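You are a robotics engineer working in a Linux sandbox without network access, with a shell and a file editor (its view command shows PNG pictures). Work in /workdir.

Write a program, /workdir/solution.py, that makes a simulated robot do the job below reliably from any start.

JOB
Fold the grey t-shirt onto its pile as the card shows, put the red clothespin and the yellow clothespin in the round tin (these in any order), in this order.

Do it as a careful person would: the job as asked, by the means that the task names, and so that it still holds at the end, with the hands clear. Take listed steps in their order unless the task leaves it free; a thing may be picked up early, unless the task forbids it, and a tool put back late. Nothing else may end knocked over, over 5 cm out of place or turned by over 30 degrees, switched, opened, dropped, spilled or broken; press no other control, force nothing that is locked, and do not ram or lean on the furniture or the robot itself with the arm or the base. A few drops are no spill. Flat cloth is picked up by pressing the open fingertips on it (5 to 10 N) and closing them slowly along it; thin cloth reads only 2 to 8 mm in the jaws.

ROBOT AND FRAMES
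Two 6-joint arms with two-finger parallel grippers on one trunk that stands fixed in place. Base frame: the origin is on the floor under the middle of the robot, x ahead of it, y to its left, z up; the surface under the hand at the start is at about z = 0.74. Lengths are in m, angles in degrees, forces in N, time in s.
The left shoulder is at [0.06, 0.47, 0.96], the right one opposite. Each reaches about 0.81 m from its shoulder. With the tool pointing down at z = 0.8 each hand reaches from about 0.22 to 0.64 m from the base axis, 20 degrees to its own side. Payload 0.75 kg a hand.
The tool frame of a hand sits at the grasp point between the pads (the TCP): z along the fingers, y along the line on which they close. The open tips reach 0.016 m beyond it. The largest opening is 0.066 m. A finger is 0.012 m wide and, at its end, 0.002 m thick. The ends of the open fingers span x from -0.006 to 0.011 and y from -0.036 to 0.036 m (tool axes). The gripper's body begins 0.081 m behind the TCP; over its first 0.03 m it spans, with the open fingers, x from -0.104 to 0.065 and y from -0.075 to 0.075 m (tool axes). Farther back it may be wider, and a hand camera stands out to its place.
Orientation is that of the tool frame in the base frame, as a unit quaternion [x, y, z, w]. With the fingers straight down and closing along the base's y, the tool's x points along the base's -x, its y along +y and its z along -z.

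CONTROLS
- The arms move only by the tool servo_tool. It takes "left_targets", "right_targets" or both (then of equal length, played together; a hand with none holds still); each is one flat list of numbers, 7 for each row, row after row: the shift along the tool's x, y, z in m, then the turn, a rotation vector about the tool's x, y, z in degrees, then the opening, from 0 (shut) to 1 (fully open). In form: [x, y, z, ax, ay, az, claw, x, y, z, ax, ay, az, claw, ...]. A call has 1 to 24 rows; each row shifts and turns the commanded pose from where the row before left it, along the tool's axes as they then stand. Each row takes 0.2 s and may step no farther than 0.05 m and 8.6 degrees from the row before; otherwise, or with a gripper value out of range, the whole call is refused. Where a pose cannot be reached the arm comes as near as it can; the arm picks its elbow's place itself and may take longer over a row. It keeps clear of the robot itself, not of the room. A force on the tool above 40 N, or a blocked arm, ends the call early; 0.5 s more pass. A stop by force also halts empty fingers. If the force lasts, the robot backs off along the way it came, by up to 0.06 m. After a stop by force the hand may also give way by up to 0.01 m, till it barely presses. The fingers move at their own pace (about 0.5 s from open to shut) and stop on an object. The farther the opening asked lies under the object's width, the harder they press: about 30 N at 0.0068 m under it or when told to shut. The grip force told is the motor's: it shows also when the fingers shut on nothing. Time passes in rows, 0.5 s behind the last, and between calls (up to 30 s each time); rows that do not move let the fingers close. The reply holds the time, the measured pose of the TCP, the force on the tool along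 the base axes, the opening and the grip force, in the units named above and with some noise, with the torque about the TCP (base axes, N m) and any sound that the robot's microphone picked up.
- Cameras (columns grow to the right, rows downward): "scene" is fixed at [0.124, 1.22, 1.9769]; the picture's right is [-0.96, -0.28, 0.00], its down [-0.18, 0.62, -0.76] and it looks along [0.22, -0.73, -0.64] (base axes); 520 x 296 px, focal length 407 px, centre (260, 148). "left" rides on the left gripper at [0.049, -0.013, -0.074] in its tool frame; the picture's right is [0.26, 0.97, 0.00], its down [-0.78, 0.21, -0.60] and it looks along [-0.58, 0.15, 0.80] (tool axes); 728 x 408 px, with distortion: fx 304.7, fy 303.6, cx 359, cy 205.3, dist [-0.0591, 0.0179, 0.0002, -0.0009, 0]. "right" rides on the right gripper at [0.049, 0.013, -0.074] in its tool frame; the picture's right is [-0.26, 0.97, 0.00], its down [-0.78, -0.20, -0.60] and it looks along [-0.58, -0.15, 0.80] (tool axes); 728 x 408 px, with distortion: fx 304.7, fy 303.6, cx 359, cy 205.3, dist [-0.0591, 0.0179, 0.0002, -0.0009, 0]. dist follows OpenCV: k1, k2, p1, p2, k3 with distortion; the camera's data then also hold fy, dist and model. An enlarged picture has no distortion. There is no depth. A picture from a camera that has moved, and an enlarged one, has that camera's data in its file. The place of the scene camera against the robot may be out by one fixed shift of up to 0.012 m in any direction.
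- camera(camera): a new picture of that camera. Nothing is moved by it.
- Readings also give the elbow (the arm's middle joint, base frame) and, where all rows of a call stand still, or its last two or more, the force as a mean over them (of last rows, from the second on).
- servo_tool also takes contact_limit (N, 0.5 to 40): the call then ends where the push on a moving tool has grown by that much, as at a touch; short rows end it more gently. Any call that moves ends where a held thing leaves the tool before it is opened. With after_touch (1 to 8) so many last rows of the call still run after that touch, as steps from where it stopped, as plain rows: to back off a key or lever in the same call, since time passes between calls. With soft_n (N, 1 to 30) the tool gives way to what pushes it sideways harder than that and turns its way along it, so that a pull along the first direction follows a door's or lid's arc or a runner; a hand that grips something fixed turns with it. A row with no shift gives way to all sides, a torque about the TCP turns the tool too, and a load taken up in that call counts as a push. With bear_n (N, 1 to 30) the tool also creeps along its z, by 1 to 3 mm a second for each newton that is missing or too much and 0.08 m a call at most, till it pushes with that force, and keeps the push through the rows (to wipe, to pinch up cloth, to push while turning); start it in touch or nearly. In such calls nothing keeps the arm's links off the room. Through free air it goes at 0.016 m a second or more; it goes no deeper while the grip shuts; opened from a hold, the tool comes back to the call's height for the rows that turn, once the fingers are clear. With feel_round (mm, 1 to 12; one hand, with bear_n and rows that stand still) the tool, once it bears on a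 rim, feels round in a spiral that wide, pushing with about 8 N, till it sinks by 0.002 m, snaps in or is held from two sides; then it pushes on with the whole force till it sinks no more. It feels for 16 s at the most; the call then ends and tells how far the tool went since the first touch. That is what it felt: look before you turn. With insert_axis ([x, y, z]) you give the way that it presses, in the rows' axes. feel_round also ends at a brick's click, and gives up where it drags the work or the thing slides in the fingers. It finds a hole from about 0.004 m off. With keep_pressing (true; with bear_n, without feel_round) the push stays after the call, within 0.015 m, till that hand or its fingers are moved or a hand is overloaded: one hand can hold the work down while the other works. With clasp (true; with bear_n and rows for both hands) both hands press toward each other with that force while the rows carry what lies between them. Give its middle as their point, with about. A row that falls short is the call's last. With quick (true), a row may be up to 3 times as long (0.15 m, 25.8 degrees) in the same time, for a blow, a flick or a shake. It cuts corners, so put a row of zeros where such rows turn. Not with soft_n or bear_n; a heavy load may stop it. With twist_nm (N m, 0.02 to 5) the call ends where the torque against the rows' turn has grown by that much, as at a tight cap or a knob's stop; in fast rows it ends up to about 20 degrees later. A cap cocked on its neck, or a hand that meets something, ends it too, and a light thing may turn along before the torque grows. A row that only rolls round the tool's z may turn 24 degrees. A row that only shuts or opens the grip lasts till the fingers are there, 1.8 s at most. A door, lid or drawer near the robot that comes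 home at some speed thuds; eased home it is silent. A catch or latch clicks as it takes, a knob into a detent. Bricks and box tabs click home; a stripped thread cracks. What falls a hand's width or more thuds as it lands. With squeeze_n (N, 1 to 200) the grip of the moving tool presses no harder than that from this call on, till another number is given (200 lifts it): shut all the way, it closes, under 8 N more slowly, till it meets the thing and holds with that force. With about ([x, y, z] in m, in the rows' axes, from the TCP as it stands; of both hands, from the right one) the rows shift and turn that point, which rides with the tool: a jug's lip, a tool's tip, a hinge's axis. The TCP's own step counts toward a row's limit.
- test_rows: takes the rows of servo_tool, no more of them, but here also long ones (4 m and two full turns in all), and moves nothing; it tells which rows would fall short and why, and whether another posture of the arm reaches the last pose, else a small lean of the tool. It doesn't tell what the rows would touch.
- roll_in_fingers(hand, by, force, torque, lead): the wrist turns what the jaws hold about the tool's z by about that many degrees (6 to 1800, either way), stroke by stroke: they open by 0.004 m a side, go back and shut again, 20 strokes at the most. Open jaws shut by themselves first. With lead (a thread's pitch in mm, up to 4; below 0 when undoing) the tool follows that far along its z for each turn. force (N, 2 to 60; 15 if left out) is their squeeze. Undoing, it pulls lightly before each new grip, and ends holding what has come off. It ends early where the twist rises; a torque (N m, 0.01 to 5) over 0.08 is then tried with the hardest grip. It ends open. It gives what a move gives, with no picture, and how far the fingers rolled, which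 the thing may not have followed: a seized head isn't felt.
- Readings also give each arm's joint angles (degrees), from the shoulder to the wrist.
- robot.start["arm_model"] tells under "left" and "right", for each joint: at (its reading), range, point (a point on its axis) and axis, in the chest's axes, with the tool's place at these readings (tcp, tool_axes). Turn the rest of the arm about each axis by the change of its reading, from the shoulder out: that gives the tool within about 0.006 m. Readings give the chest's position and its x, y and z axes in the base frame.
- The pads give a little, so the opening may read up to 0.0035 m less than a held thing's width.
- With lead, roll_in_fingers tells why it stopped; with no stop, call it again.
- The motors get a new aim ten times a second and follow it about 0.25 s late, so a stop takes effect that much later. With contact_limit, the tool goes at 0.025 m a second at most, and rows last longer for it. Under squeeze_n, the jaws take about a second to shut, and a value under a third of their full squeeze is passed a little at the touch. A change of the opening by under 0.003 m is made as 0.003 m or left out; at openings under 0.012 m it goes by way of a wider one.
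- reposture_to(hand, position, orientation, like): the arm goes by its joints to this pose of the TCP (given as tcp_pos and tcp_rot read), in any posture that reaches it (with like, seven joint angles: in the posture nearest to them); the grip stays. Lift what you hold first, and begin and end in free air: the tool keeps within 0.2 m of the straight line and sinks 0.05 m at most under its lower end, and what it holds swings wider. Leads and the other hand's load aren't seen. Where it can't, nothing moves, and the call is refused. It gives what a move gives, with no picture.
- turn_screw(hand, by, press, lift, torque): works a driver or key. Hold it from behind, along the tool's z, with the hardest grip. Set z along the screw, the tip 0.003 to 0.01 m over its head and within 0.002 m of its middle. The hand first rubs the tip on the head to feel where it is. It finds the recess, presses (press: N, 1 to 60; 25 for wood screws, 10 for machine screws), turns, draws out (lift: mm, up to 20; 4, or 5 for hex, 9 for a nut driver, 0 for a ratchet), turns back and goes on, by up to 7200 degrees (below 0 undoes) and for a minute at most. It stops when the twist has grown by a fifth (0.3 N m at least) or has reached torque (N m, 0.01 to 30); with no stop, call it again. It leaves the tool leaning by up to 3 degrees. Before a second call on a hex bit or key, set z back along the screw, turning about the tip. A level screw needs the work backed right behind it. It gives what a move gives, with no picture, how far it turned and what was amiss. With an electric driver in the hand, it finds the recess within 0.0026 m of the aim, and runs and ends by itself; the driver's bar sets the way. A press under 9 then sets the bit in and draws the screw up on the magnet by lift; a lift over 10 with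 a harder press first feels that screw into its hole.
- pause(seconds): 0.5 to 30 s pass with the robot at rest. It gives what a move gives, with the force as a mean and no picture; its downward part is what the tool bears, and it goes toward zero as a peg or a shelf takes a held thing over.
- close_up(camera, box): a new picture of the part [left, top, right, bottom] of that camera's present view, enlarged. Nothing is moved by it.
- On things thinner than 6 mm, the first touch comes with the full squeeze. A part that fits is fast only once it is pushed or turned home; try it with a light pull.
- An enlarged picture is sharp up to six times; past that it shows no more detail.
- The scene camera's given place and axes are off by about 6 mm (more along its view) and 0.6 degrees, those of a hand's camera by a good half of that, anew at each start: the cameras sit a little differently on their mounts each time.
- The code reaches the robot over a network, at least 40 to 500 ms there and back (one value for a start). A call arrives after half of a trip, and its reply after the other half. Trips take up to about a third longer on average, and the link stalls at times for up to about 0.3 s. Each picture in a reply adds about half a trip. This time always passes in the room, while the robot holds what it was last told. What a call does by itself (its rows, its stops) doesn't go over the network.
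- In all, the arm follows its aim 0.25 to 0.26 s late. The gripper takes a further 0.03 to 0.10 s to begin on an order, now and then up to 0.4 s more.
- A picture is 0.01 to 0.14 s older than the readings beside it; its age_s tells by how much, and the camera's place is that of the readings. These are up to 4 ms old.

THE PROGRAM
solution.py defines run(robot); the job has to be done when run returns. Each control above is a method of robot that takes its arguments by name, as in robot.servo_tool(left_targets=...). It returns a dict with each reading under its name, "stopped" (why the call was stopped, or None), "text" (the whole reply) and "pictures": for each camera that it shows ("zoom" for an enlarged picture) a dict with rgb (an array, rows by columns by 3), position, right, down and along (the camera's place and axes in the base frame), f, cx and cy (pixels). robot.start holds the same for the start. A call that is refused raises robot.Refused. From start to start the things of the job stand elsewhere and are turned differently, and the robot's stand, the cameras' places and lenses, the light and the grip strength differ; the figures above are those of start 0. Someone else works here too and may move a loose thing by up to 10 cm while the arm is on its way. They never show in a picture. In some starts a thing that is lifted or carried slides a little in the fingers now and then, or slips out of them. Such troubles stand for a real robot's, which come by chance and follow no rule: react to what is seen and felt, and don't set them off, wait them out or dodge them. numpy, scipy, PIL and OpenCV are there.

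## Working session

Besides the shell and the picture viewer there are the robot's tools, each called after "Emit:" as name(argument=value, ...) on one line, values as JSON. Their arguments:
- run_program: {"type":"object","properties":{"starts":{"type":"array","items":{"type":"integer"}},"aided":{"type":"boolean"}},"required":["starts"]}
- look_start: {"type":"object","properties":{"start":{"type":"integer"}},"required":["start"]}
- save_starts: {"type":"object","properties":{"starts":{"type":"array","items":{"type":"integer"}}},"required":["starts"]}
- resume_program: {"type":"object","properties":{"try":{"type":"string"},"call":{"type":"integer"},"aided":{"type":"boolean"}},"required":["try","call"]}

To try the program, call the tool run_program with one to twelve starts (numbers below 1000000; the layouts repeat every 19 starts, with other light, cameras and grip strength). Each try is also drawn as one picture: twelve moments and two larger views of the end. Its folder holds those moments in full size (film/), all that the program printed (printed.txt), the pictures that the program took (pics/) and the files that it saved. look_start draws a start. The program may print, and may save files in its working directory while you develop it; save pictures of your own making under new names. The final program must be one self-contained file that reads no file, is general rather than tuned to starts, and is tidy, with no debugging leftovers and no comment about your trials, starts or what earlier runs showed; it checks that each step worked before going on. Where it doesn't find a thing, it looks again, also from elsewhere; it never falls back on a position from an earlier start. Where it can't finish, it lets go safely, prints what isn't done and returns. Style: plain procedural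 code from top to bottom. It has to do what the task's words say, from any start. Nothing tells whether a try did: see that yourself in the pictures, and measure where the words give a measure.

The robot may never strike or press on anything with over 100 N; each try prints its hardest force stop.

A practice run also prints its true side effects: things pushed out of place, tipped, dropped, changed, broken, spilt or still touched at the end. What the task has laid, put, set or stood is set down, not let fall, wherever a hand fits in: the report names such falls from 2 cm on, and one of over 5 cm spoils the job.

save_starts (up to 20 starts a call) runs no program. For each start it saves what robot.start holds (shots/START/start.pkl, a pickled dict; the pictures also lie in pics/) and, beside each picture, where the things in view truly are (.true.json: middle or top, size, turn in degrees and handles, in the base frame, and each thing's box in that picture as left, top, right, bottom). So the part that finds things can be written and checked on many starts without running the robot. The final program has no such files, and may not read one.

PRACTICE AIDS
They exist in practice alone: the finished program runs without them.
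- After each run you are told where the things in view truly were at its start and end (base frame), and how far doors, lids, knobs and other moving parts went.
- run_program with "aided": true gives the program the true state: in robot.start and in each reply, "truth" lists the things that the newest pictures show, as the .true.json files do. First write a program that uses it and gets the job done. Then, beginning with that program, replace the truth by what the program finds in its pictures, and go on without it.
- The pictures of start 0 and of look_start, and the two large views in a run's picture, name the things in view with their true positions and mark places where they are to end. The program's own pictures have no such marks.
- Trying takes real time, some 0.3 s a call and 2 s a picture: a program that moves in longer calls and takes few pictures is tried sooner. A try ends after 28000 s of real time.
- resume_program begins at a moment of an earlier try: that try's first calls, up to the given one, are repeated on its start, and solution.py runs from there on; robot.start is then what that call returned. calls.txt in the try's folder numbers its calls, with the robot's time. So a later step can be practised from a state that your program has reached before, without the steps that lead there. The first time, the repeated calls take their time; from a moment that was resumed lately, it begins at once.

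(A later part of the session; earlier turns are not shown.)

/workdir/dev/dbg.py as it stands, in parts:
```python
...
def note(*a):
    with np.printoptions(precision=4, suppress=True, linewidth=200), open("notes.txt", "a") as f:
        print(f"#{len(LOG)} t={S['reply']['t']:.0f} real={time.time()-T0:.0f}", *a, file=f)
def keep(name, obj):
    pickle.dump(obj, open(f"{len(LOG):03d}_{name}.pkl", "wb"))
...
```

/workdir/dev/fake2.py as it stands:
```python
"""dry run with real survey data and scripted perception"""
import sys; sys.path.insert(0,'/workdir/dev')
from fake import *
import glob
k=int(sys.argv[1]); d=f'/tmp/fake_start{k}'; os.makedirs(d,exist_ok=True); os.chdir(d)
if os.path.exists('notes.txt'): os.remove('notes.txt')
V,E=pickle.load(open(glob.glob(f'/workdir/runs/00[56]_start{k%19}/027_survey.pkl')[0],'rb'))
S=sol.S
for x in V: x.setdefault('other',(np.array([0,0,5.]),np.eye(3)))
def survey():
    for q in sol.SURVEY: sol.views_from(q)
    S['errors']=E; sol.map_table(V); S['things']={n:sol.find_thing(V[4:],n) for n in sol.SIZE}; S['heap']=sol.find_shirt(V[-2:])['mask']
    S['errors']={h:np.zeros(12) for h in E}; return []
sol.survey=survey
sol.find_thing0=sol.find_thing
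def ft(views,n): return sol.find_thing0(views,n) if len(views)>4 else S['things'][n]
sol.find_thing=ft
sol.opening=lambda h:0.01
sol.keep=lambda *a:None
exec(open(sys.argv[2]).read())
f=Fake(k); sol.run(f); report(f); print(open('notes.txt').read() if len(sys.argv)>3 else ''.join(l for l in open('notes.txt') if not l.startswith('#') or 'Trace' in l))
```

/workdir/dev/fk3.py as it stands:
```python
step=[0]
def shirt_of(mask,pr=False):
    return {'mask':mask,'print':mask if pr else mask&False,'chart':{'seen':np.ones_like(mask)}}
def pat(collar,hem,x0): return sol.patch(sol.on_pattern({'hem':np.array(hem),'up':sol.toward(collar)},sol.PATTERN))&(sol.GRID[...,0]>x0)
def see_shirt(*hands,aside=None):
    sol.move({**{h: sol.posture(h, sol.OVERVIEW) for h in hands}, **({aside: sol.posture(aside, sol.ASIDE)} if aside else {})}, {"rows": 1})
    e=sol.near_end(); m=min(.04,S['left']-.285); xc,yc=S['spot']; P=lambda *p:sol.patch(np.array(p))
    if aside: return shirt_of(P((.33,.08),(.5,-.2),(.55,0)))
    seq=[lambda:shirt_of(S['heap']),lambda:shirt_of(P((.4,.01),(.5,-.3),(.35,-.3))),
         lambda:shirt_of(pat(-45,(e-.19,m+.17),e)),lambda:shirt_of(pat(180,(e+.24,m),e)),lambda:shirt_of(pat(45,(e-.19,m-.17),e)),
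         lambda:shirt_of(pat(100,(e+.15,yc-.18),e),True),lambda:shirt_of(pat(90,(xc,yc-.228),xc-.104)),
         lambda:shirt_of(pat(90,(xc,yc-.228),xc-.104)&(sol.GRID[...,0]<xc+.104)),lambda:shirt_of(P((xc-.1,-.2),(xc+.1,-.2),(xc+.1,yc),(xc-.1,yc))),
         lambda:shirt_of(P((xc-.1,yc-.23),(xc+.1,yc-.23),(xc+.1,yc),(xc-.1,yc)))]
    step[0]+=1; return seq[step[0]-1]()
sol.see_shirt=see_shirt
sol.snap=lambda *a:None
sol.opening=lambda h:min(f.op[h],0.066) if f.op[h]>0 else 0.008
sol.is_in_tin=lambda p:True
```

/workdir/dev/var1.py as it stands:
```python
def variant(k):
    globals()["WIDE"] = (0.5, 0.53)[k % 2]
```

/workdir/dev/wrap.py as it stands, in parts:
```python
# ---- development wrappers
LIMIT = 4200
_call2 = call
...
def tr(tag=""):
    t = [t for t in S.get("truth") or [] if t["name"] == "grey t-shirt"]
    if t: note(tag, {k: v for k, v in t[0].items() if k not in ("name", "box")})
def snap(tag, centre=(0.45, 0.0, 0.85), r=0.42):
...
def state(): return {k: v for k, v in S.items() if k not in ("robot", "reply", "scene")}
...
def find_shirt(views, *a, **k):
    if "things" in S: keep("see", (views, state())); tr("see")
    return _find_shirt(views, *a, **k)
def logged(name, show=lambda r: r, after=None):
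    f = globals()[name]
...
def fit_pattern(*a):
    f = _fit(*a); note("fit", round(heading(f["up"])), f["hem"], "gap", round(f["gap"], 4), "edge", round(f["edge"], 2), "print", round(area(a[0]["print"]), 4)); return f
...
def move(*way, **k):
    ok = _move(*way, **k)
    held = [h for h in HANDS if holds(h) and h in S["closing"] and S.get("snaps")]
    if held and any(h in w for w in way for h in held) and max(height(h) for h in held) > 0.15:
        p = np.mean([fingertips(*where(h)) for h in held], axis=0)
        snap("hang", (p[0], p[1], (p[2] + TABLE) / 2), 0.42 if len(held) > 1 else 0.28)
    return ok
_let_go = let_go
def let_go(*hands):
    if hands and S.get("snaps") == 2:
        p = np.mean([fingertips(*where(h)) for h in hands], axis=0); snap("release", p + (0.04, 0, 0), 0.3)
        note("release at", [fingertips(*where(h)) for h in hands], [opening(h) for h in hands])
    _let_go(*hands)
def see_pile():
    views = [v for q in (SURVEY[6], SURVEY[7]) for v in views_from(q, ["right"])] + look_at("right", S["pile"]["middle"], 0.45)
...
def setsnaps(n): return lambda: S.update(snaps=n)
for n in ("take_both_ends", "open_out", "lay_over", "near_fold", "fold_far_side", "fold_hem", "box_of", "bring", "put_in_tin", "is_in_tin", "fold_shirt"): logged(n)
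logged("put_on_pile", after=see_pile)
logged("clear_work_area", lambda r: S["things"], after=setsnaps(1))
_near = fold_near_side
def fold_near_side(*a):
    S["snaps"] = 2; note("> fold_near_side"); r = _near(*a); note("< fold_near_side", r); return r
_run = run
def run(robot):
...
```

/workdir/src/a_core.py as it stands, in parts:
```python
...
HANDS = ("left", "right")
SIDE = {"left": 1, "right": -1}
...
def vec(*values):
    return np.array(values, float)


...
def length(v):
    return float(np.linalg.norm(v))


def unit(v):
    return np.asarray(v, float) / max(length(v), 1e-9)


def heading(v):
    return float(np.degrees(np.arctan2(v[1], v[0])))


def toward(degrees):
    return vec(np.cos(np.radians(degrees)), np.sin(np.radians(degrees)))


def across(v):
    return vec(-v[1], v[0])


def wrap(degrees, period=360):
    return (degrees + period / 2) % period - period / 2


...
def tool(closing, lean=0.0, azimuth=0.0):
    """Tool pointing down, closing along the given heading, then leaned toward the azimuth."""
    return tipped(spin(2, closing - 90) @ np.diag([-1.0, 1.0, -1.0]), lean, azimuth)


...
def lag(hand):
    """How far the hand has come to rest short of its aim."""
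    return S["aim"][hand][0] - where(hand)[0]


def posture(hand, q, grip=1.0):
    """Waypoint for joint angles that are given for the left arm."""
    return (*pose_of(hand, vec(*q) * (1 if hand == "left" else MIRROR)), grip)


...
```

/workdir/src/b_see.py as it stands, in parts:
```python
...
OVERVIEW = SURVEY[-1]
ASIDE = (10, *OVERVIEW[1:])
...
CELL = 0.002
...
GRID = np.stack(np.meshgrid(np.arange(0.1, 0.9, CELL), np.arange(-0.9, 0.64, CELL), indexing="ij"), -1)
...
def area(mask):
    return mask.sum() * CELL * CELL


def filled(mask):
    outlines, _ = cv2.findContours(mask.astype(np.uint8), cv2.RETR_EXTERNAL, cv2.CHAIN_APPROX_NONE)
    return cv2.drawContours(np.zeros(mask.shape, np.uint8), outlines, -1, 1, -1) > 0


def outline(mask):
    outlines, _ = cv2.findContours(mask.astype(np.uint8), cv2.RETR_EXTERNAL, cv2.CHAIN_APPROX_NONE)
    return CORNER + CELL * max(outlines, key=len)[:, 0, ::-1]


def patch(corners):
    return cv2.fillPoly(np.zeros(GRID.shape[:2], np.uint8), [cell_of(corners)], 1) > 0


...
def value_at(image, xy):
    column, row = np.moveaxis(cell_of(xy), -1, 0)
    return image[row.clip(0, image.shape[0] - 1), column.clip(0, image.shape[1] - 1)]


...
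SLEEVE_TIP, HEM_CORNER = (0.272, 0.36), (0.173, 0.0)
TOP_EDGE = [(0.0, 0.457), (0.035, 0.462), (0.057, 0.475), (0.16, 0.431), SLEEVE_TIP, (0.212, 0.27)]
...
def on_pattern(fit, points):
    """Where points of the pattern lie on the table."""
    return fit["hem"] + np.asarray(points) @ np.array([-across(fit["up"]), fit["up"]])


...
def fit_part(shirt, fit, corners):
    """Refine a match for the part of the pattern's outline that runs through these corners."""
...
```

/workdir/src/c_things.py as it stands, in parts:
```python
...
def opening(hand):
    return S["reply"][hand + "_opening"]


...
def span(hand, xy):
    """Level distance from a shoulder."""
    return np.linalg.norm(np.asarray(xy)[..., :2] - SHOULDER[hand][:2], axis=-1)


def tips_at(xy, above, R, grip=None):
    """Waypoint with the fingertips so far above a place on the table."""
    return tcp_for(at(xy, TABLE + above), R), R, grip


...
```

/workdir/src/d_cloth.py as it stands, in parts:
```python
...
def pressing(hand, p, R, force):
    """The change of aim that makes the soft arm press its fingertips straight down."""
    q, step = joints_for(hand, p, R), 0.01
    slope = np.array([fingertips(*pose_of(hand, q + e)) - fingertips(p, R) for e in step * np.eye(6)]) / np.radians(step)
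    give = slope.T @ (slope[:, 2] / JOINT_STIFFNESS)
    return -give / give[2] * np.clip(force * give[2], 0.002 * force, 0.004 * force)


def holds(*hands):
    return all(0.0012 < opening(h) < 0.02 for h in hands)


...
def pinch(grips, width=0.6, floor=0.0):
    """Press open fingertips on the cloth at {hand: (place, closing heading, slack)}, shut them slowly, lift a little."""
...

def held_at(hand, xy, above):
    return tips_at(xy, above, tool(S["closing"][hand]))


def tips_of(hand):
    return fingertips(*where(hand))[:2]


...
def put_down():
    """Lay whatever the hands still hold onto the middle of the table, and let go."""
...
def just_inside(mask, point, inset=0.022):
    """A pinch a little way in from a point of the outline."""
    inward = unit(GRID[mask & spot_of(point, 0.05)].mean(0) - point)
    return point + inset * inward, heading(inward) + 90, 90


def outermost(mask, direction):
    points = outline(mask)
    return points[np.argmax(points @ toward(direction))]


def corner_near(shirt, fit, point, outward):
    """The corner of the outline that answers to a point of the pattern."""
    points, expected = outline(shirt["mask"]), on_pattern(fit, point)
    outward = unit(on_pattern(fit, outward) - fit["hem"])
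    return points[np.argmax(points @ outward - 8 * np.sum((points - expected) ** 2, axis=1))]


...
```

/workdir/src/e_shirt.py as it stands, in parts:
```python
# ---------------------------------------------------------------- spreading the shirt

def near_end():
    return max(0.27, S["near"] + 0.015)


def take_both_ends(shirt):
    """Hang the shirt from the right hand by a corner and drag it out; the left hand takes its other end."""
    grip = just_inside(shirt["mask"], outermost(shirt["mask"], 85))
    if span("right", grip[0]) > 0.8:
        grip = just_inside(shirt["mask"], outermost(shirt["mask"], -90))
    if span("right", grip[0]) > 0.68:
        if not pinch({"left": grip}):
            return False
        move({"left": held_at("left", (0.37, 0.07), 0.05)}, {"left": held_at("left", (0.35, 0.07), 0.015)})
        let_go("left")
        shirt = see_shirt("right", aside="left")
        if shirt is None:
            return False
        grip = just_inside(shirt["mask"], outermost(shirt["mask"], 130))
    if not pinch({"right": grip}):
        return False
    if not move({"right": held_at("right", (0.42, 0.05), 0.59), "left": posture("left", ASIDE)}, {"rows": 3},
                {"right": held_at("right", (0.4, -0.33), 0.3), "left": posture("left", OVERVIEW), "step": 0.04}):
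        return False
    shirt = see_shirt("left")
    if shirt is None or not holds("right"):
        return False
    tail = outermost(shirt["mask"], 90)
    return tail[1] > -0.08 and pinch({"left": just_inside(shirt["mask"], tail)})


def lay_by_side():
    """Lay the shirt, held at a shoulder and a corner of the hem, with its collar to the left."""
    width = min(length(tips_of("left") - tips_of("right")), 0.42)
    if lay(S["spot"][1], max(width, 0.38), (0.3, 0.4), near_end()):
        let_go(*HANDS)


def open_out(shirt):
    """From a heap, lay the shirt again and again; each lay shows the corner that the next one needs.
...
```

View /workdir/v/a.png

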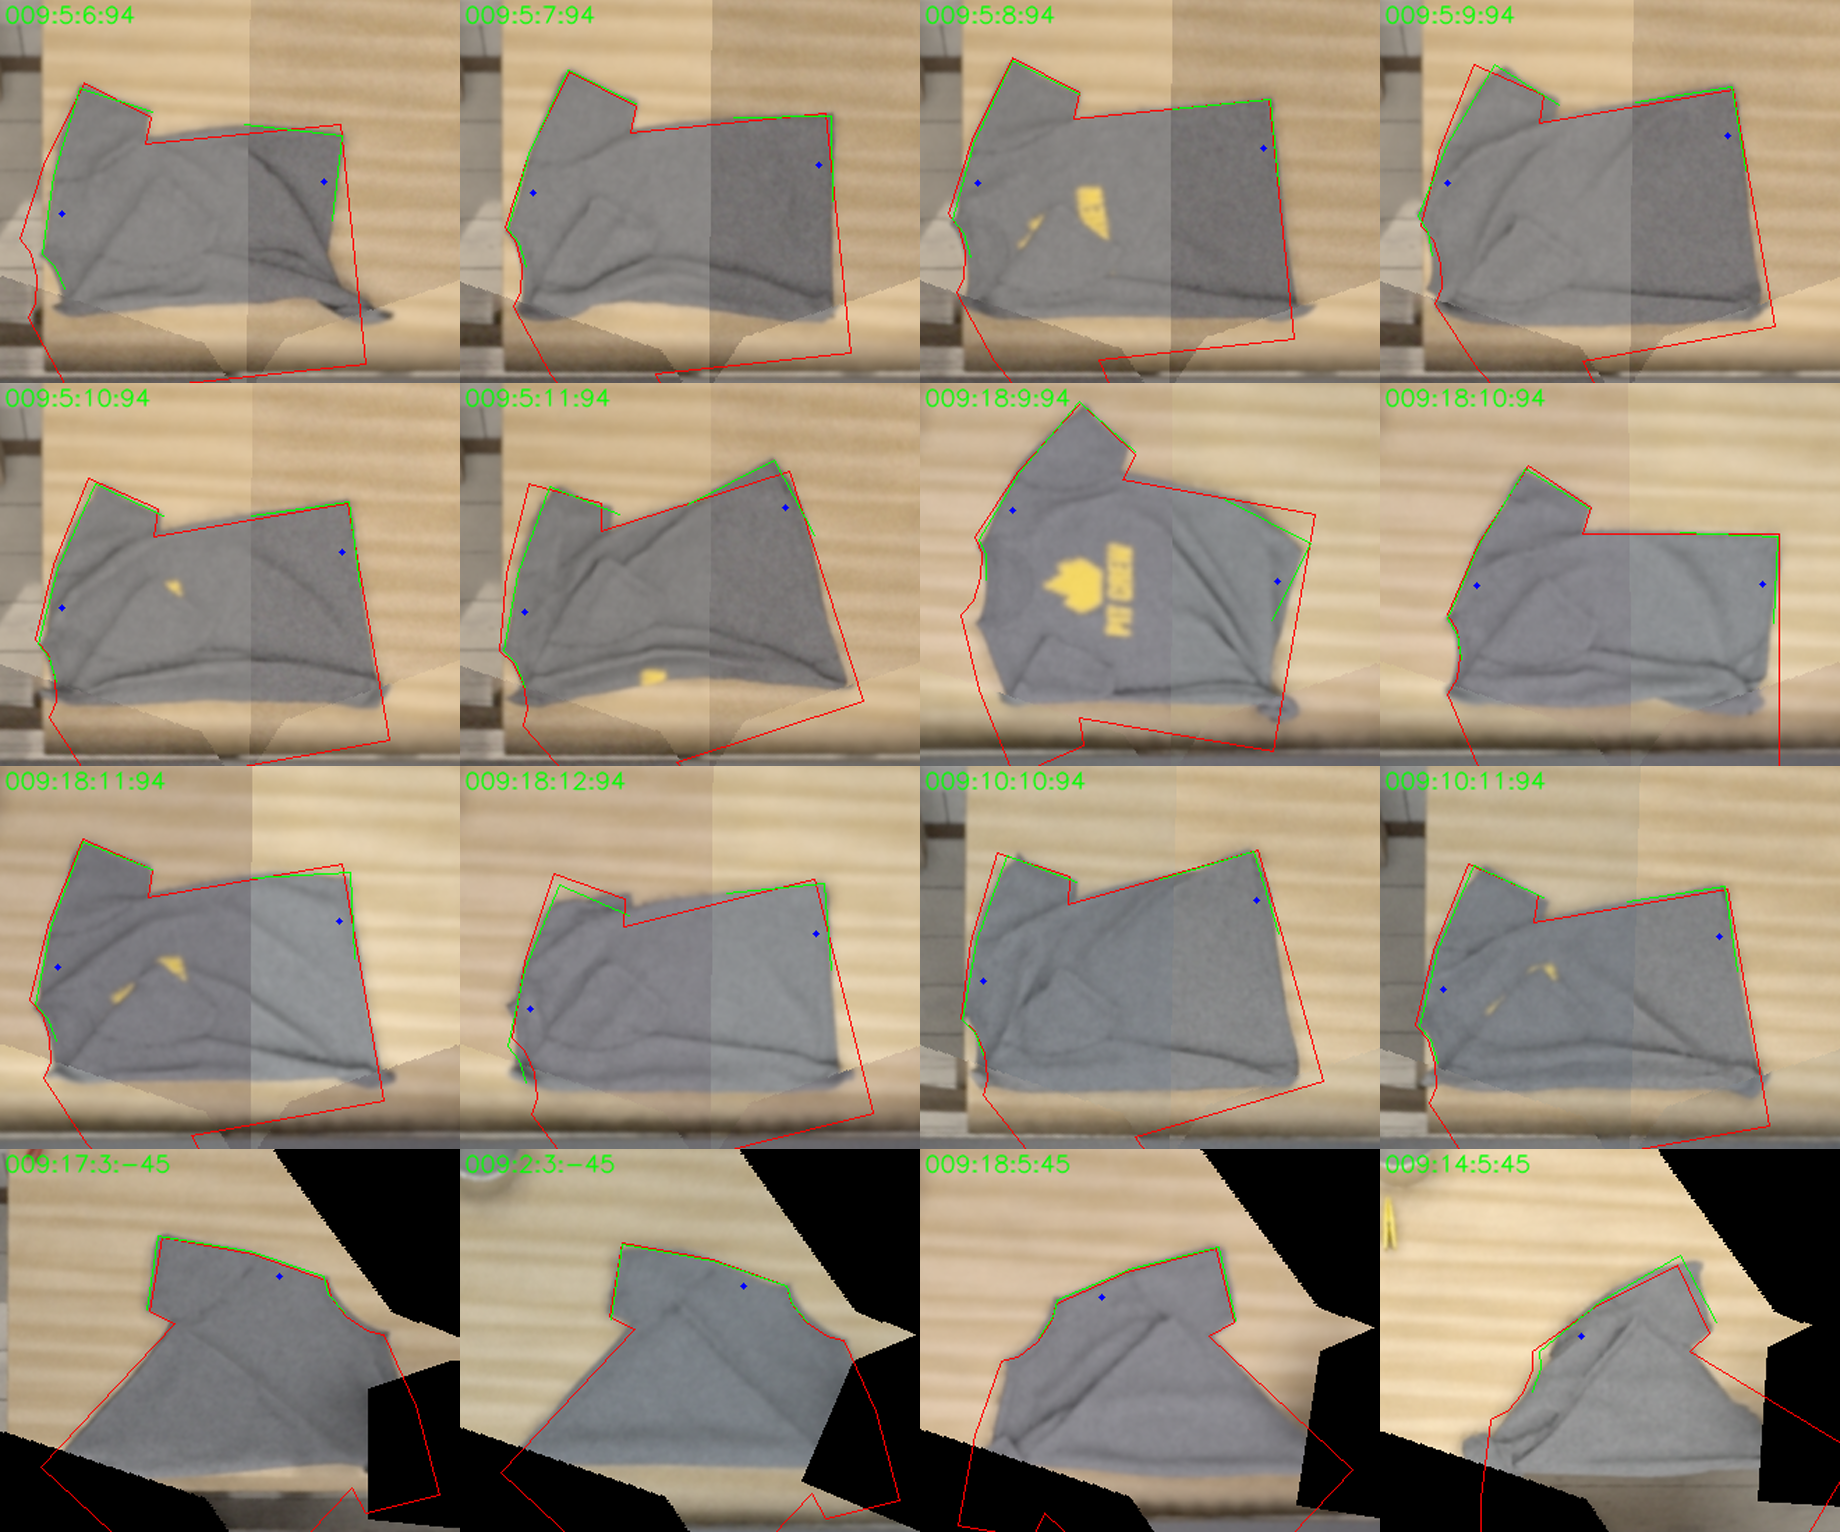

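```bash
cd /workdir; python - <<'E'
p='src/d_cloth.py'; s=open(p).read()
s=s.replace("np.clip(force * give[2], 0.002 * force, 0.004 * force)","np.clip(force * give[2], 0.001 * force, 0.004 * force)")
s=s.replace('''def held_at(hand, xy, above):
    return tips_at(xy, above, tool(S["closing"][hand]))
''','''def held_at(hand, xy, above, lean=0.0, azimuth=0.0):
    return tips_at(xy, above, tool(S["closing"][hand], lean, azimuth))
''')
s=s[:s.index("def corner_near")]+'''def hands_apart():
    return length(tips_of("left") - tips_of("right"))


def lay(width, depths):
    """Hang the shirt taut between both hands and draw it over the table toward the robot, which spreads it.

    It hangs down between the two depths.
    """
    end, middle = S["spot"]

    def line(x, above):
        return {h: held_at(h, (x, middle + SIDE[h] * width / 2), above) for h in HANDS}

    knee = end + 1.35 * depths[0]
    return move(line(max(knee + 0.02, end + 1.1 * depths[1]), depths[1] + 0.03), {"rows": 2}) and holds(*HANDS) \\
        and move(line(knee, depths[0]), line(end + 0.04, 0.045), dict(line(end, 0.015), rows=2)) and holds(*HANDS)


def turn_with_cloth(*hands):
    """The hands that have just taken hold are to turn as the line between the hands turns across the table."""
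    for hand in hands:
        S["closing"][hand] += wrap(90 - heading(tips_of("left") - tips_of("right")))
'''
open(p,'w').write(s)

open('src/e_shirt.py','w').write('''# ---------------------------------------------------------------- spreading the shirt

FOLDED_WIDTH = 0.208
FOLD_LINE = np.array([(FOLDED_WIDTH / 2, 0.432), (FOLDED_WIDTH / 2, 0.018)])
HEM_EDGE = [(0.05, 0.0), HEM_CORNER, (HEM_CORNER[0], 0.14)]
STRETCH = 0.02
V = {"far lean": 0, "far short": 0.015, "hem gap": 0.055, "hem width": 0.6, "inset": 0.016, "pile lean": 0}


def take_corner(shirt):
    """The left hand takes the shirt's leftmost corner; the right one first draws it within reach if need be."""
    grip = just_inside(shirt["mask"], outermost(shirt["mask"], 85))
    if span("left", grip[0]) > 0.67:
        middle = vec(0.39, 0.07)
        if not pinch({"right": grip}):
            return False
        move({"right": held_at("right", middle + 0.02 * unit(grip[0] - middle), 0.05)},
             {"right": held_at("right", middle, 0.015)})
        let_go("right")
        shirt = see_shirt(*HANDS)
        if shirt is None:
            return False
        grip = just_inside(shirt["mask"], outermost(shirt["mask"], heading(middle - grip[0])))
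    return pinch({"left": grip})


def take_tail():
    """Hang the shirt from the left hand and drag it out; the right hand takes the end that trails.

    Gives the length of cloth between the hands, or None.
    """
    if not move({"left": held_at("left", (0.42, -0.05), 0.59), "right": posture("right", ASIDE)}, {"rows": 3},
                {"left": held_at("left", (0.4, 0.33), 0.3), "right": posture("right", OVERVIEW), "step": 0.04}):
        return None
    shirt = see_shirt("right")
    if shirt is None or not holds("left"):
        return None
    tail = outermost(shirt["mask"], -90)
    if tail[1] > 0.16 or not pinch({"right": just_inside(shirt["mask"], tail)}):
        return None
    return 0.52 - max(tail[1] - 0.05, 0)


def open_out(shirt):
    """From a heap, lay the shirt out with its collar to the left.

    Hung by a sleeve it trails the opposite hem corner; laid by these two it shows the shoulder
    over that corner; laid by shoulder and hem corner it lies open.
    """
    if not take_corner(shirt):
        return
    for _ in range(4):
        width = take_tail()
        if width is None or not lay(width, (0.24, 0.31)):
            return
        let_go("left")
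        shirt = see_shirt("left")
        if shirt is None or not holds("right"):
            return
        fit = fit_pattern(shirt, range(27, 64, 3), S["spot"][0] + 0.1)
        if fit["gap"] < 0.009 and fit["edge"] > 0.3:
            S["face up"] = shows_print(shirt)
            # A loose hem corner lies on top of a shirt that is face down, and must stay clear of the held edge.
            shoulder = on_pattern(fit_part(shirt, fit, TOP_EDGE), FOLD_LINE[0] if S["face up"] else (0.18, 0.395))
            if pinch({"left": (shoulder, heading(fit["up"]) + 90, 40)}):
                lay_by_side(hands_apart(), "left")
            return
        if not pinch({"left": just_inside(shirt["mask"], outermost(shirt["mask"], 15))}):
            return
        let_go("right")


def shows_print(shirt):
    return area(shirt["print"]) > 0.0001


def lay_by_side(width, *fresh):
    """Lay the shirt, held at a shoulder and at the hem, with its collar to the left. This turns it over."""
    turn_with_cloth(*fresh)
    laid = lay(width + STRETCH, (0.27, 0.385))
    if laid:
        S["face up"] = not S["face up"]
        let_go(*HANDS)
    return laid


# ---------------------------------------------------------------- folding

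def in_pattern(fit, points):
    return (np.asarray(points) - fit["hem"]) @ np.array([-across(fit["up"]), fit["up"]]).T


def turn_over(shirt, fit):
    """Lift the shirt by its far fold line and lay it on its other face, with that side folded in."""
    parts = {"left": fit_part(shirt, fit, TOP_EDGE), "right": fit_part(shirt, fit, HEM_EDGE)}
    grips = {h: (on_pattern(parts[h], point), heading(parts[h]["up"]) + 90, 10) for h, point in zip(HANDS, FOLD_LINE)}
    return pinch(grips) and lay_by_side(length(FOLD_LINE[0] - FOLD_LINE[1]), *HANDS)


def near_fold(shirt, fit):
    """Two points of the near fold, at the hem and at the shoulder; None if it isn't straight and in its place."""
    sideways, along = in_pattern(fit, outline(shirt["mask"])).T
    edge = (sideways < 0) & (along > 0.04) & (along < 0.41)
    if edge.sum() < 100:
        return None
    line = np.polyfit(along[edge], sideways[edge], 1)
    ends = np.array([(np.polyval(line, a), a) for a in (0.0, 0.45)])
    crooked = np.percentile(np.abs(np.polyval(line, along[edge]) - sideways[edge]), 95)
    note("near fold", ends[:, 0], crooked)
    if crooked > 0.015 or np.abs(ends[:, 0] + FOLDED_WIDTH / 2).max() > 0.035:
        return None
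    return on_pattern(fit, ends)


def fold_far_side(shirt, fit, near_edge):
    """Take the far sleeve and hem corner and fold them in."""
    inward = across(unit(near_edge[1] - near_edge[0]))
    grips = {"left": (on_pattern(fit_part(shirt, fit, TOP_EDGE), (0.25, 0.355)), heading(inward) + 90, 90),
             "right": (on_pattern(fit_part(shirt, fit, HEM_EDGE), (0.157, 0.018)), heading(inward), 10)}
    if not pinch(grips):
        return False
    arms = {h: (near_edge[0] - grips[h][0]) @ inward - FOLDED_WIDTH - V["far short"] / 2 for h in HANDS}

    def swung(angle):
        c, s = toward(angle)
        return {h: held_at(h, grips[h][0] + arms[h] * (1 - c) * inward, 0.02 + 0.6 * s * arms[h],
                           V["far lean"] * angle / 180, heading(-inward)) for h in HANDS}

    if not move(*[dict(swung(angle), step=0.03) for angle in range(45, 181, 45)]) or not holds(*HANDS):
        return False
    let_go(*HANDS)
    return True


def box_of(mask):
    """Middle, the way to the left end, length and width of the rectangle round a mask, and how well it is filled."""
    middle, size, angle = cv2.minAreaRect(outline(mask).astype(np.float32))
    turn = wrap(angle - 90, 90) + 90
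    up = toward(turn)
    return {"middle": np.array(middle, float), "up": up, "length": np.ptp(outline(mask) @ up),
            "width": np.ptp(outline(mask) @ across(up)), "full": area(mask) / (size[0] * size[1])}


def end_of(mask, box, way):
    """The middle of the left (1) or right (-1) end of a folded shirt."""
    line = box["middle"] + way * np.arange(0, 0.3, CELL)[:, None] * box["up"]
    return line[value_at(mask, line)][-1]


def fold_hem(shirt):
    """Lift the hem, which draws the collar within reach, and lay it up to the collar."""
    box = box_of(shirt["mask"])
    up, hem = box["up"], end_of(shirt["mask"], box, -1)
    if not pinch({"right": (hem + 0.018 * up, heading(up) + V["hem turn"], 0)}, V["hem width"]):
        return False
    top = hem + 0.01 * up
    if not move({"right": held_at("right", top, 0.25), "left": posture("left", OVERVIEW), "step": 0.035}):
        return False
    shirt = see_shirt("left")
    if shirt is None or not holds("right"):
        return False
    points = GRID[shirt["mask"]]
    far = np.percentile(points @ up, 99.8)
    middle = np.median(points[np.abs(points @ up - far + 0.06) < 0.02] @ across(up))
    goal = (far - V["hem gap"]) * up + middle * across(up)
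    arc = [{"right": held_at("right", top + share * (goal - top), above), "step": 0.03}
           for share, above in ((0.45, 0.175), (0.8, 0.09), (1.0, 0.028))]
    if not move(*arc) or not holds("right"):
        return False
    let_go("right")
    return True


PILE_TOP, PILE_LENGTH = 0.041, 0.24


def put_on_pile(shirt):
    """Take the folded shirt by its fold, turn it over as it hangs and draw it onto the pile."""
    box = box_of(shirt["mask"])
    up, fold = box["up"], end_of(shirt["mask"], box, -1)
    if not pinch({"right": (fold + V["inset"] * up, heading(up), 0)}, width=0.75, floor=0.003):
        return False
    pile, collar = S["pile"]["middle"], S["pile"]["collar"]
    way = [{"right": held_at("right", fold + 0.08 * up, 0.17), "step": 0.035},
           {"right": held_at("right", fold + 0.1 * up, 0.33), "step": 0.035}]
    S["closing"]["right"] += wrap(heading(-collar) - heading(up))
    way += [{"right": held_at("right", pile + 0.18 * collar, PILE_TOP + 0.29), "step": 0.035}, {"rows": 3}]
    if not move(*way) or not holds("right"):
        return False
    edge = pile - (PILE_LENGTH / 2 - 0.02) * collar
    lean = V["pile lean"], heading(collar)
    move({"right": held_at("right", pile + 0.16 * collar, PILE_TOP + 0.22), "step": 0.03},
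         {"right": held_at("right", edge + 0.03 * collar, PILE_TOP + 0.04, *lean), "step": 0.03})
    move({"right": held_at("right", edge + lag("right")[:2], PILE_TOP + 0.016, *lean), "step": 0.015})
    let_go("right")
    return True


def fold_shirt():
    """Spread the shirt, fold it as the card shows and put it on its pile."""
    S["face up"], on_fold_line = False, False
    for _ in range(12):
        put_down()
        shirt = see_shirt(*HANDS)
        if shirt is None:
            return False
        fit = fit_pattern(shirt, range(70, 115, 2), S["spot"][0] + 0.08)
        S["face up"] |= shows_print(shirt)
        near_edge = on_fold_line and not S["face up"] and fit["gap"] < 0.008 and near_fold(shirt, fit)
        on_fold_line = False
        if isinstance(near_edge, np.ndarray):
            if finish_folding(shirt, fit, near_edge):
                return True
        elif fit["gap"] < 0.014 and fit["edge"] > 0.5:
            on_fold_line = turn_over(shirt, fit)
        else:
            open_out(shirt)
    return False


def finish_folding(shirt, fit, near_edge):
    if not fold_far_side(shirt, fit, near_edge):
        return False
    shirt = see_shirt(*HANDS)
    if shirt is None or not fold_hem(shirt):
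        return False
    shirt = see_shirt(*HANDS)
    return shirt is not None and put_on_pile(shirt)
''')

p='dev/wrap.py'; s=open(p).read()
s=s.replace("LIMIT = 4200","LIMIT = 4800")
s=s.replace('''for n in ("take_both_ends", "open_out", "lay_over", "near_fold", "fold_far_side", "fold_hem",''','''for n in ("take_corner", "take_tail", "open_out", "near_fold", "fold_far_side", "fold_hem",''')
s=s.replace('''_near = fold_near_side
def fold_near_side(*a):
    S["snaps"] = 2; note("> fold_near_side"); r = _near(*a); note("< fold_near_side", r); return r
''','''_near = turn_over
def turn_over(*a):
    S["snaps"] = 2; note("> turn_over, face up", S["face up"]); r = _near(*a); note("< turn_over", r); return r
_lay = lay
def lay(*a):
    r = _lay(*a); note("lay", a, r, "apart %.3f" % hands_apart(), [(opening(h), S["reply"][h + "_force"]) for h in HANDS]); return r
''')
s=s.replace('''    if "things" in S: keep("see", (views, state())); tr("see")
''','''    if "things" in S: keep("see", (views, state())); tr("see")
    if S.get("snaps") == 2 and len(views) == 2: snap("flat", (0.42, 0.02, 0.75), 0.26)
''')
s=s.replace('''    _let_go(*hands)
''','''    _let_go(*hands)
''').replace('''if hands and S.get("snaps") == 2:''','''if hands and S.get("snaps") == 2 and holds(*hands):''')
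open(p,'w').write(s)
open('dev/var1.py','w').write('''def variant(k):
    i = [0, 1, 2, 3, 4, 6, 7, 8, 11, 14, 15, 18, k].index(k)
    globals()["STRETCH"] = (0.012, 0.028)[i % 2]
    V.update({"far lean": (0, 35)[i // 2 % 2], "hem width": (0.6, 0.9, 0.9)[i % 3], "hem turn": (0, 0, 90)[i % 3],
              "inset": (0.008, 0.02)[i // 3 % 2], "pile lean": (0, 35)[(i + i // 4) % 2]})
    if V["hem turn"]: V["hem gap"] = 0.045
    print(STRETCH, list(V.values()))
''')
open('dev/fk3.py','w').write('''step=[0]
def shirt_of(mask,pr=False):
    return {'mask':mask,'print':mask if pr else mask&False,'chart':{'seen':np.ones_like(mask)}}
def pat(collar,hem,x0): return sol.patch(sol.on_pattern({'hem':np.array(hem),'up':sol.toward(collar)},sol.PATTERN))&(sol.GRID[...,0]>x0)
def see_shirt(*hands):
    sol.move({h: sol.posture(h, sol.OVERVIEW) for h in hands}, {"rows": 1})
    e,m=S['spot']; xc=e+.092; P=lambda *p:sol.patch(np.array(p))
    if sys._getframe(1).f_code.co_name=='take_corner': return shirt_of(P((.38,.09),(.5,-.2),(.55,0)))
    seq=[lambda:shirt_of(S['heap']),lambda:shirt_of(P((.4,-.01),(.5,.3),(.35,.3))),
         lambda:shirt_of(pat(45,(e-.125,m-.15),e),True),
         lambda:shirt_of(pat(97,(e+.15,m-.21),e)),lambda:shirt_of(pat(90,(xc,m-.226),xc-.104),True),lambda:shirt_of(pat(90,(xc,m-.226),xc-.104)),
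         lambda:shirt_of(pat(90,(xc,m-.226),xc-.104)&(sol.GRID[...,0]<xc+.104)),lambda:shirt_of(P((xc-.1,-.2),(xc+.1,-.2),(xc+.1,m+.03),(xc-.1,m+.03))),
         lambda:shirt_of(P((xc-.1,m-.22),(xc+.1,m-.22),(xc+.1,m+.03),(xc-.1,m+.03)))]
    step[0]+=1; return seq[step[0]-1]()
sol.see_shirt=see_shirt
sol.snap=lambda *a:None
sol.opening=lambda h:min(f.op[h],0.066) if f.op[h]>0 else 0.008
sol.is_in_tin=lambda p:True
''')
E
dev/build.sh src/[a-f]_*.py dev/dbg.py dev/wrap.py dev/var1.py; python dev/fake2.py 4 /workdir/dev/fk3.py v | cut -c1-230
```

```text
0.012 [0, 0.015, 0.055, 0.9, 0.02, 35, 0]
sim time 442.1999999999997 rows 1619 least gap 0.291 at row 5 largest joint step 29.7
#30 t=27 real=4 see {'centre': [0.553, -0.329, 0.766], 'corners': [[0.559, -0.463, 0.77], [0.668, -0.295, 0.743], [0.54, -0.18, 0.748], [0.428, -0.362, 0.745]], 'top_z': 0.82, 'own_corners': [[0.497, -0.352, 0.746], [0.524, -0.305
#30 t=27 real=4 > clear_work_area
#30 t=27 real=4 > bring
#53 t=77 real=4 < bring True
#53 t=77 real=4 > bring
#64 t=103 real=4 < bring True
#66 t=106 real=4 > bring
#85 t=143 real=4 < bring True
#85 t=143 real=4 < clear_work_area {'tin': (array([ 0.39, -0.47]), 0.0), 'red': (array([ 0.58, -0.54]), -101.91001573650996), 'yellow': (array([ 0.71, -0.4 ]), 7.414960928297091)}
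#85 t=143 real=4 > fold_shirt
#86 t=146 real=4 fit 78 [0.0962 0.411 ] gap 0.0446 edge 0.83 print 0.0
#86 t=146 real=4 > open_out
#86 t=146 real=4 > take_corner
#88 t=155 real=4 pinch (0.6, 6.0, 0.0) real 0 [('right', array([ 0.5363, -0.2073]), 165, 'lean', 0, 'op', 0.008, 0.0, 'tips', array([ 0.5363, -0.2073,  0.77  ]))]
#93 t=172 real=4 pinch (0.6, 6.0, 0.0) real 0 [('left', array([0.3948, 0.0737]), 42, 'lean', 0, 'op', 0.008, 0.1, 'tips', array([0.3948, 0.0737, 0.77  ]))]
#93 t=172 real=4 < take_corner True
#93 t=172 real=4 > take_tail
#98 t=189 real=4 pinch (0.6, 6.0, 0.0) real 0 [('right', array([0.4017, 0.0119]), 176, 'lean', 3, 'op', 0.008, 0.0, 'tips', array([0.4017, 0.0119, 0.77  ]))]
#98 t=189 real=4 < take_tail 0.52
#100 t=196 real=4 lay (0.52, (0.24, 0.31)) True apart 0.520 [(0.008, [-0.6, -1.2, -0.7]), (0.008, [-0.3, -0.7, -0.9])]
#102 t=203 real=5 fit 45 [ 0.1574 -0.1786] gap 0.0011 edge 0.65 print 0.1075
#104 t=210 real=5 pinch (0.6, 6.0, 0.0) real 0 [('left', array([0.5388, 0.0531]), 95, 'lean', 24, 'op', 0.008, 0.1, 'tips', array([0.5388, 0.0531, 0.77  ]))]
#106 t=218 real=5 lay (0.4379612138581316, (0.27, 0.385)) True apart 0.438 [(0.008, [-0.6, -1.2, -0.7]), (0.008, [-0.3, -0.7, -0.9])]
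#107 t=220 real=5 < open_out None
#108 t=226 real=5 fit 96 [ 0.428  -0.2367] gap 0.0018 edge 0.95 print 0.0
#108 t=226 real=5 > turn_over, face up False
#111 t=236 real=5 pinch (0.6, 6.0, 0.0) real 0 [('left', array([0.4861, 0.2026]), 7, 'lean', 0, 'op', 0.008, 0.1, 'tips', array([0.4861, 0.2026, 0.77  ])), ('right', array([ 0.5357, -0.2086]), -173, 'lean', 0, 'op', 0.008, 0.0, 't
#113 t=243 real=5 lay (0.426, (0.27, 0.385)) True apart 0.426 [(0.008, [-0.6, -1.2, -0.7]), (0.008, [-0.3, -0.7, -0.9])]
#113 t=243 real=5 release at [array([0.285, 0.184, 0.755]), array([ 0.285, -0.242,  0.755])] [0.008, 0.008]
#114 t=245 real=5 < turn_over True
#115 t=251 real=5 fit 90 [ 0.376 -0.254] gap 0.0005 edge 0.87 print 0.1369
#115 t=251 real=5 > turn_over, face up True
#118 t=261 real=5 pinch (0.6, 6.0, 0.0) real 0 [('left', array([0.48  , 0.1776]), 0, 'lean', 0, 'op', 0.008, 0.1, 'tips', array([0.48  , 0.1776, 0.77  ])), ('right', array([ 0.4807, -0.236 ]), 180, 'lean', 0, 'op', 0.008, 0.0, 'ti
#120 t=268 real=5 lay (0.426, (0.27, 0.385)) True apart 0.426 [(0.008, [-0.6, -1.2, -0.7]), (0.008, [-0.3, -0.7, -0.9])]
#120 t=268 real=5 release at [array([0.285, 0.184, 0.755]), array([ 0.285, -0.242,  0.755])] [0.008, 0.008]
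#121 t=270 real=5 < turn_over True
#122 t=275 real=5 fit 90 [ 0.376 -0.254] gap 0.0005 edge 0.87 print 0.0
#122 t=275 real=5 > near_fold
#122 t=275 real=5 near fold [-0.102 -0.102] 4.163336342344337e-17
#122 t=275 real=5 < near_fold [[ 0.274 -0.254]
 [ 0.274  0.196]]
#122 t=275 real=5 > fold_far_side
#125 t=285 real=5 pinch (0.6, 6.0, 0.0) real 0 [('left', array([0.6261, 0.1008]), 60, 'lean', 27, 'op', 0.008, 0.1, 'tips', array([0.6261, 0.1008, 0.77  ])), ('right', array([ 0.5337, -0.2361]), 180, 'lean', 0, 'op', 0.008, 0.0, '
#126 t=289 real=5 release at [array([0.3529, 0.1008, 0.76  ]), array([ 0.4453, -0.2361,  0.76  ])] [0.008, 0.008]
#127 t=291 real=5 < fold_far_side True
#128 t=296 real=5 > fold_hem
#128 t=296 real=5 > box_of
#128 t=296 real=5 < box_of {'middle': array([ 0.377, -0.017]), 'up': array([0., 1.]), 'length': np.float64(0.4740000000000001), 'width': np.float64(0.20599999999999996), 'full': np.float64(0.9908237933389025)}
#130 t=303 real=5 pinch (0.9, 6.0, 0.0) real 0 [('right', array([ 0.377, -0.235]), 90, 'lean', 0, 'op', 0.008, 0.0, 'tips', array([ 0.377, -0.235,  0.77 ]))]
#133 t=310 real=5 release at [array([ 0.377, -0.053,  0.768])] [0.008]
#134 t=312 real=5 < fold_hem True
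#135 t=315 real=5 > put_on_pile
#135 t=315 real=5 > box_of
#135 t=315 real=5 < box_of {'middle': array([ 0.377, -0.123]), 'up': array([0., 1.]), 'length': np.float64(0.25), 'width': np.float64(0.19799999999999995), 'full': np.float64(1.018181747072223)}
#137 t=322 real=5 pinch (0.75, 6.0, 0.003) real 0 [('right', array([ 0.377, -0.229]), 90, 'lean', 0, 'op', 0.008, 0.0, 'tips', array([ 0.377, -0.229,  0.773]))]
#143 t=344 real=5 release at [array([ 0.2929, -0.7218,  0.797 ])] [0.008]
#144 t=346 real=5 < put_on_pile True
#150 t=360 real=5 pile {'centre': [0.553, -0.329, 0.766], 'corners': [[0.559, -0.463, 0.77], [0.668, -0.295, 0.743], [0.54, -0.18, 0.748], [0.428, -0.362, 0.745]], 'top_z': 0.82, 'own_corners': [[0.497, -0.352, 0.746], [0.524, -0.
#150 t=360 real=5 < fold_shirt True
#150 t=360 real=5 > bring
#161 t=385 real=5 < bring True
#161 t=385 real=5 > put_in_tin
#174 t=412 real=6 < put_in_tin True
#174 t=412 real=6 > put_in_tin
#187 t=441 real=6 < put_in_tin True
```

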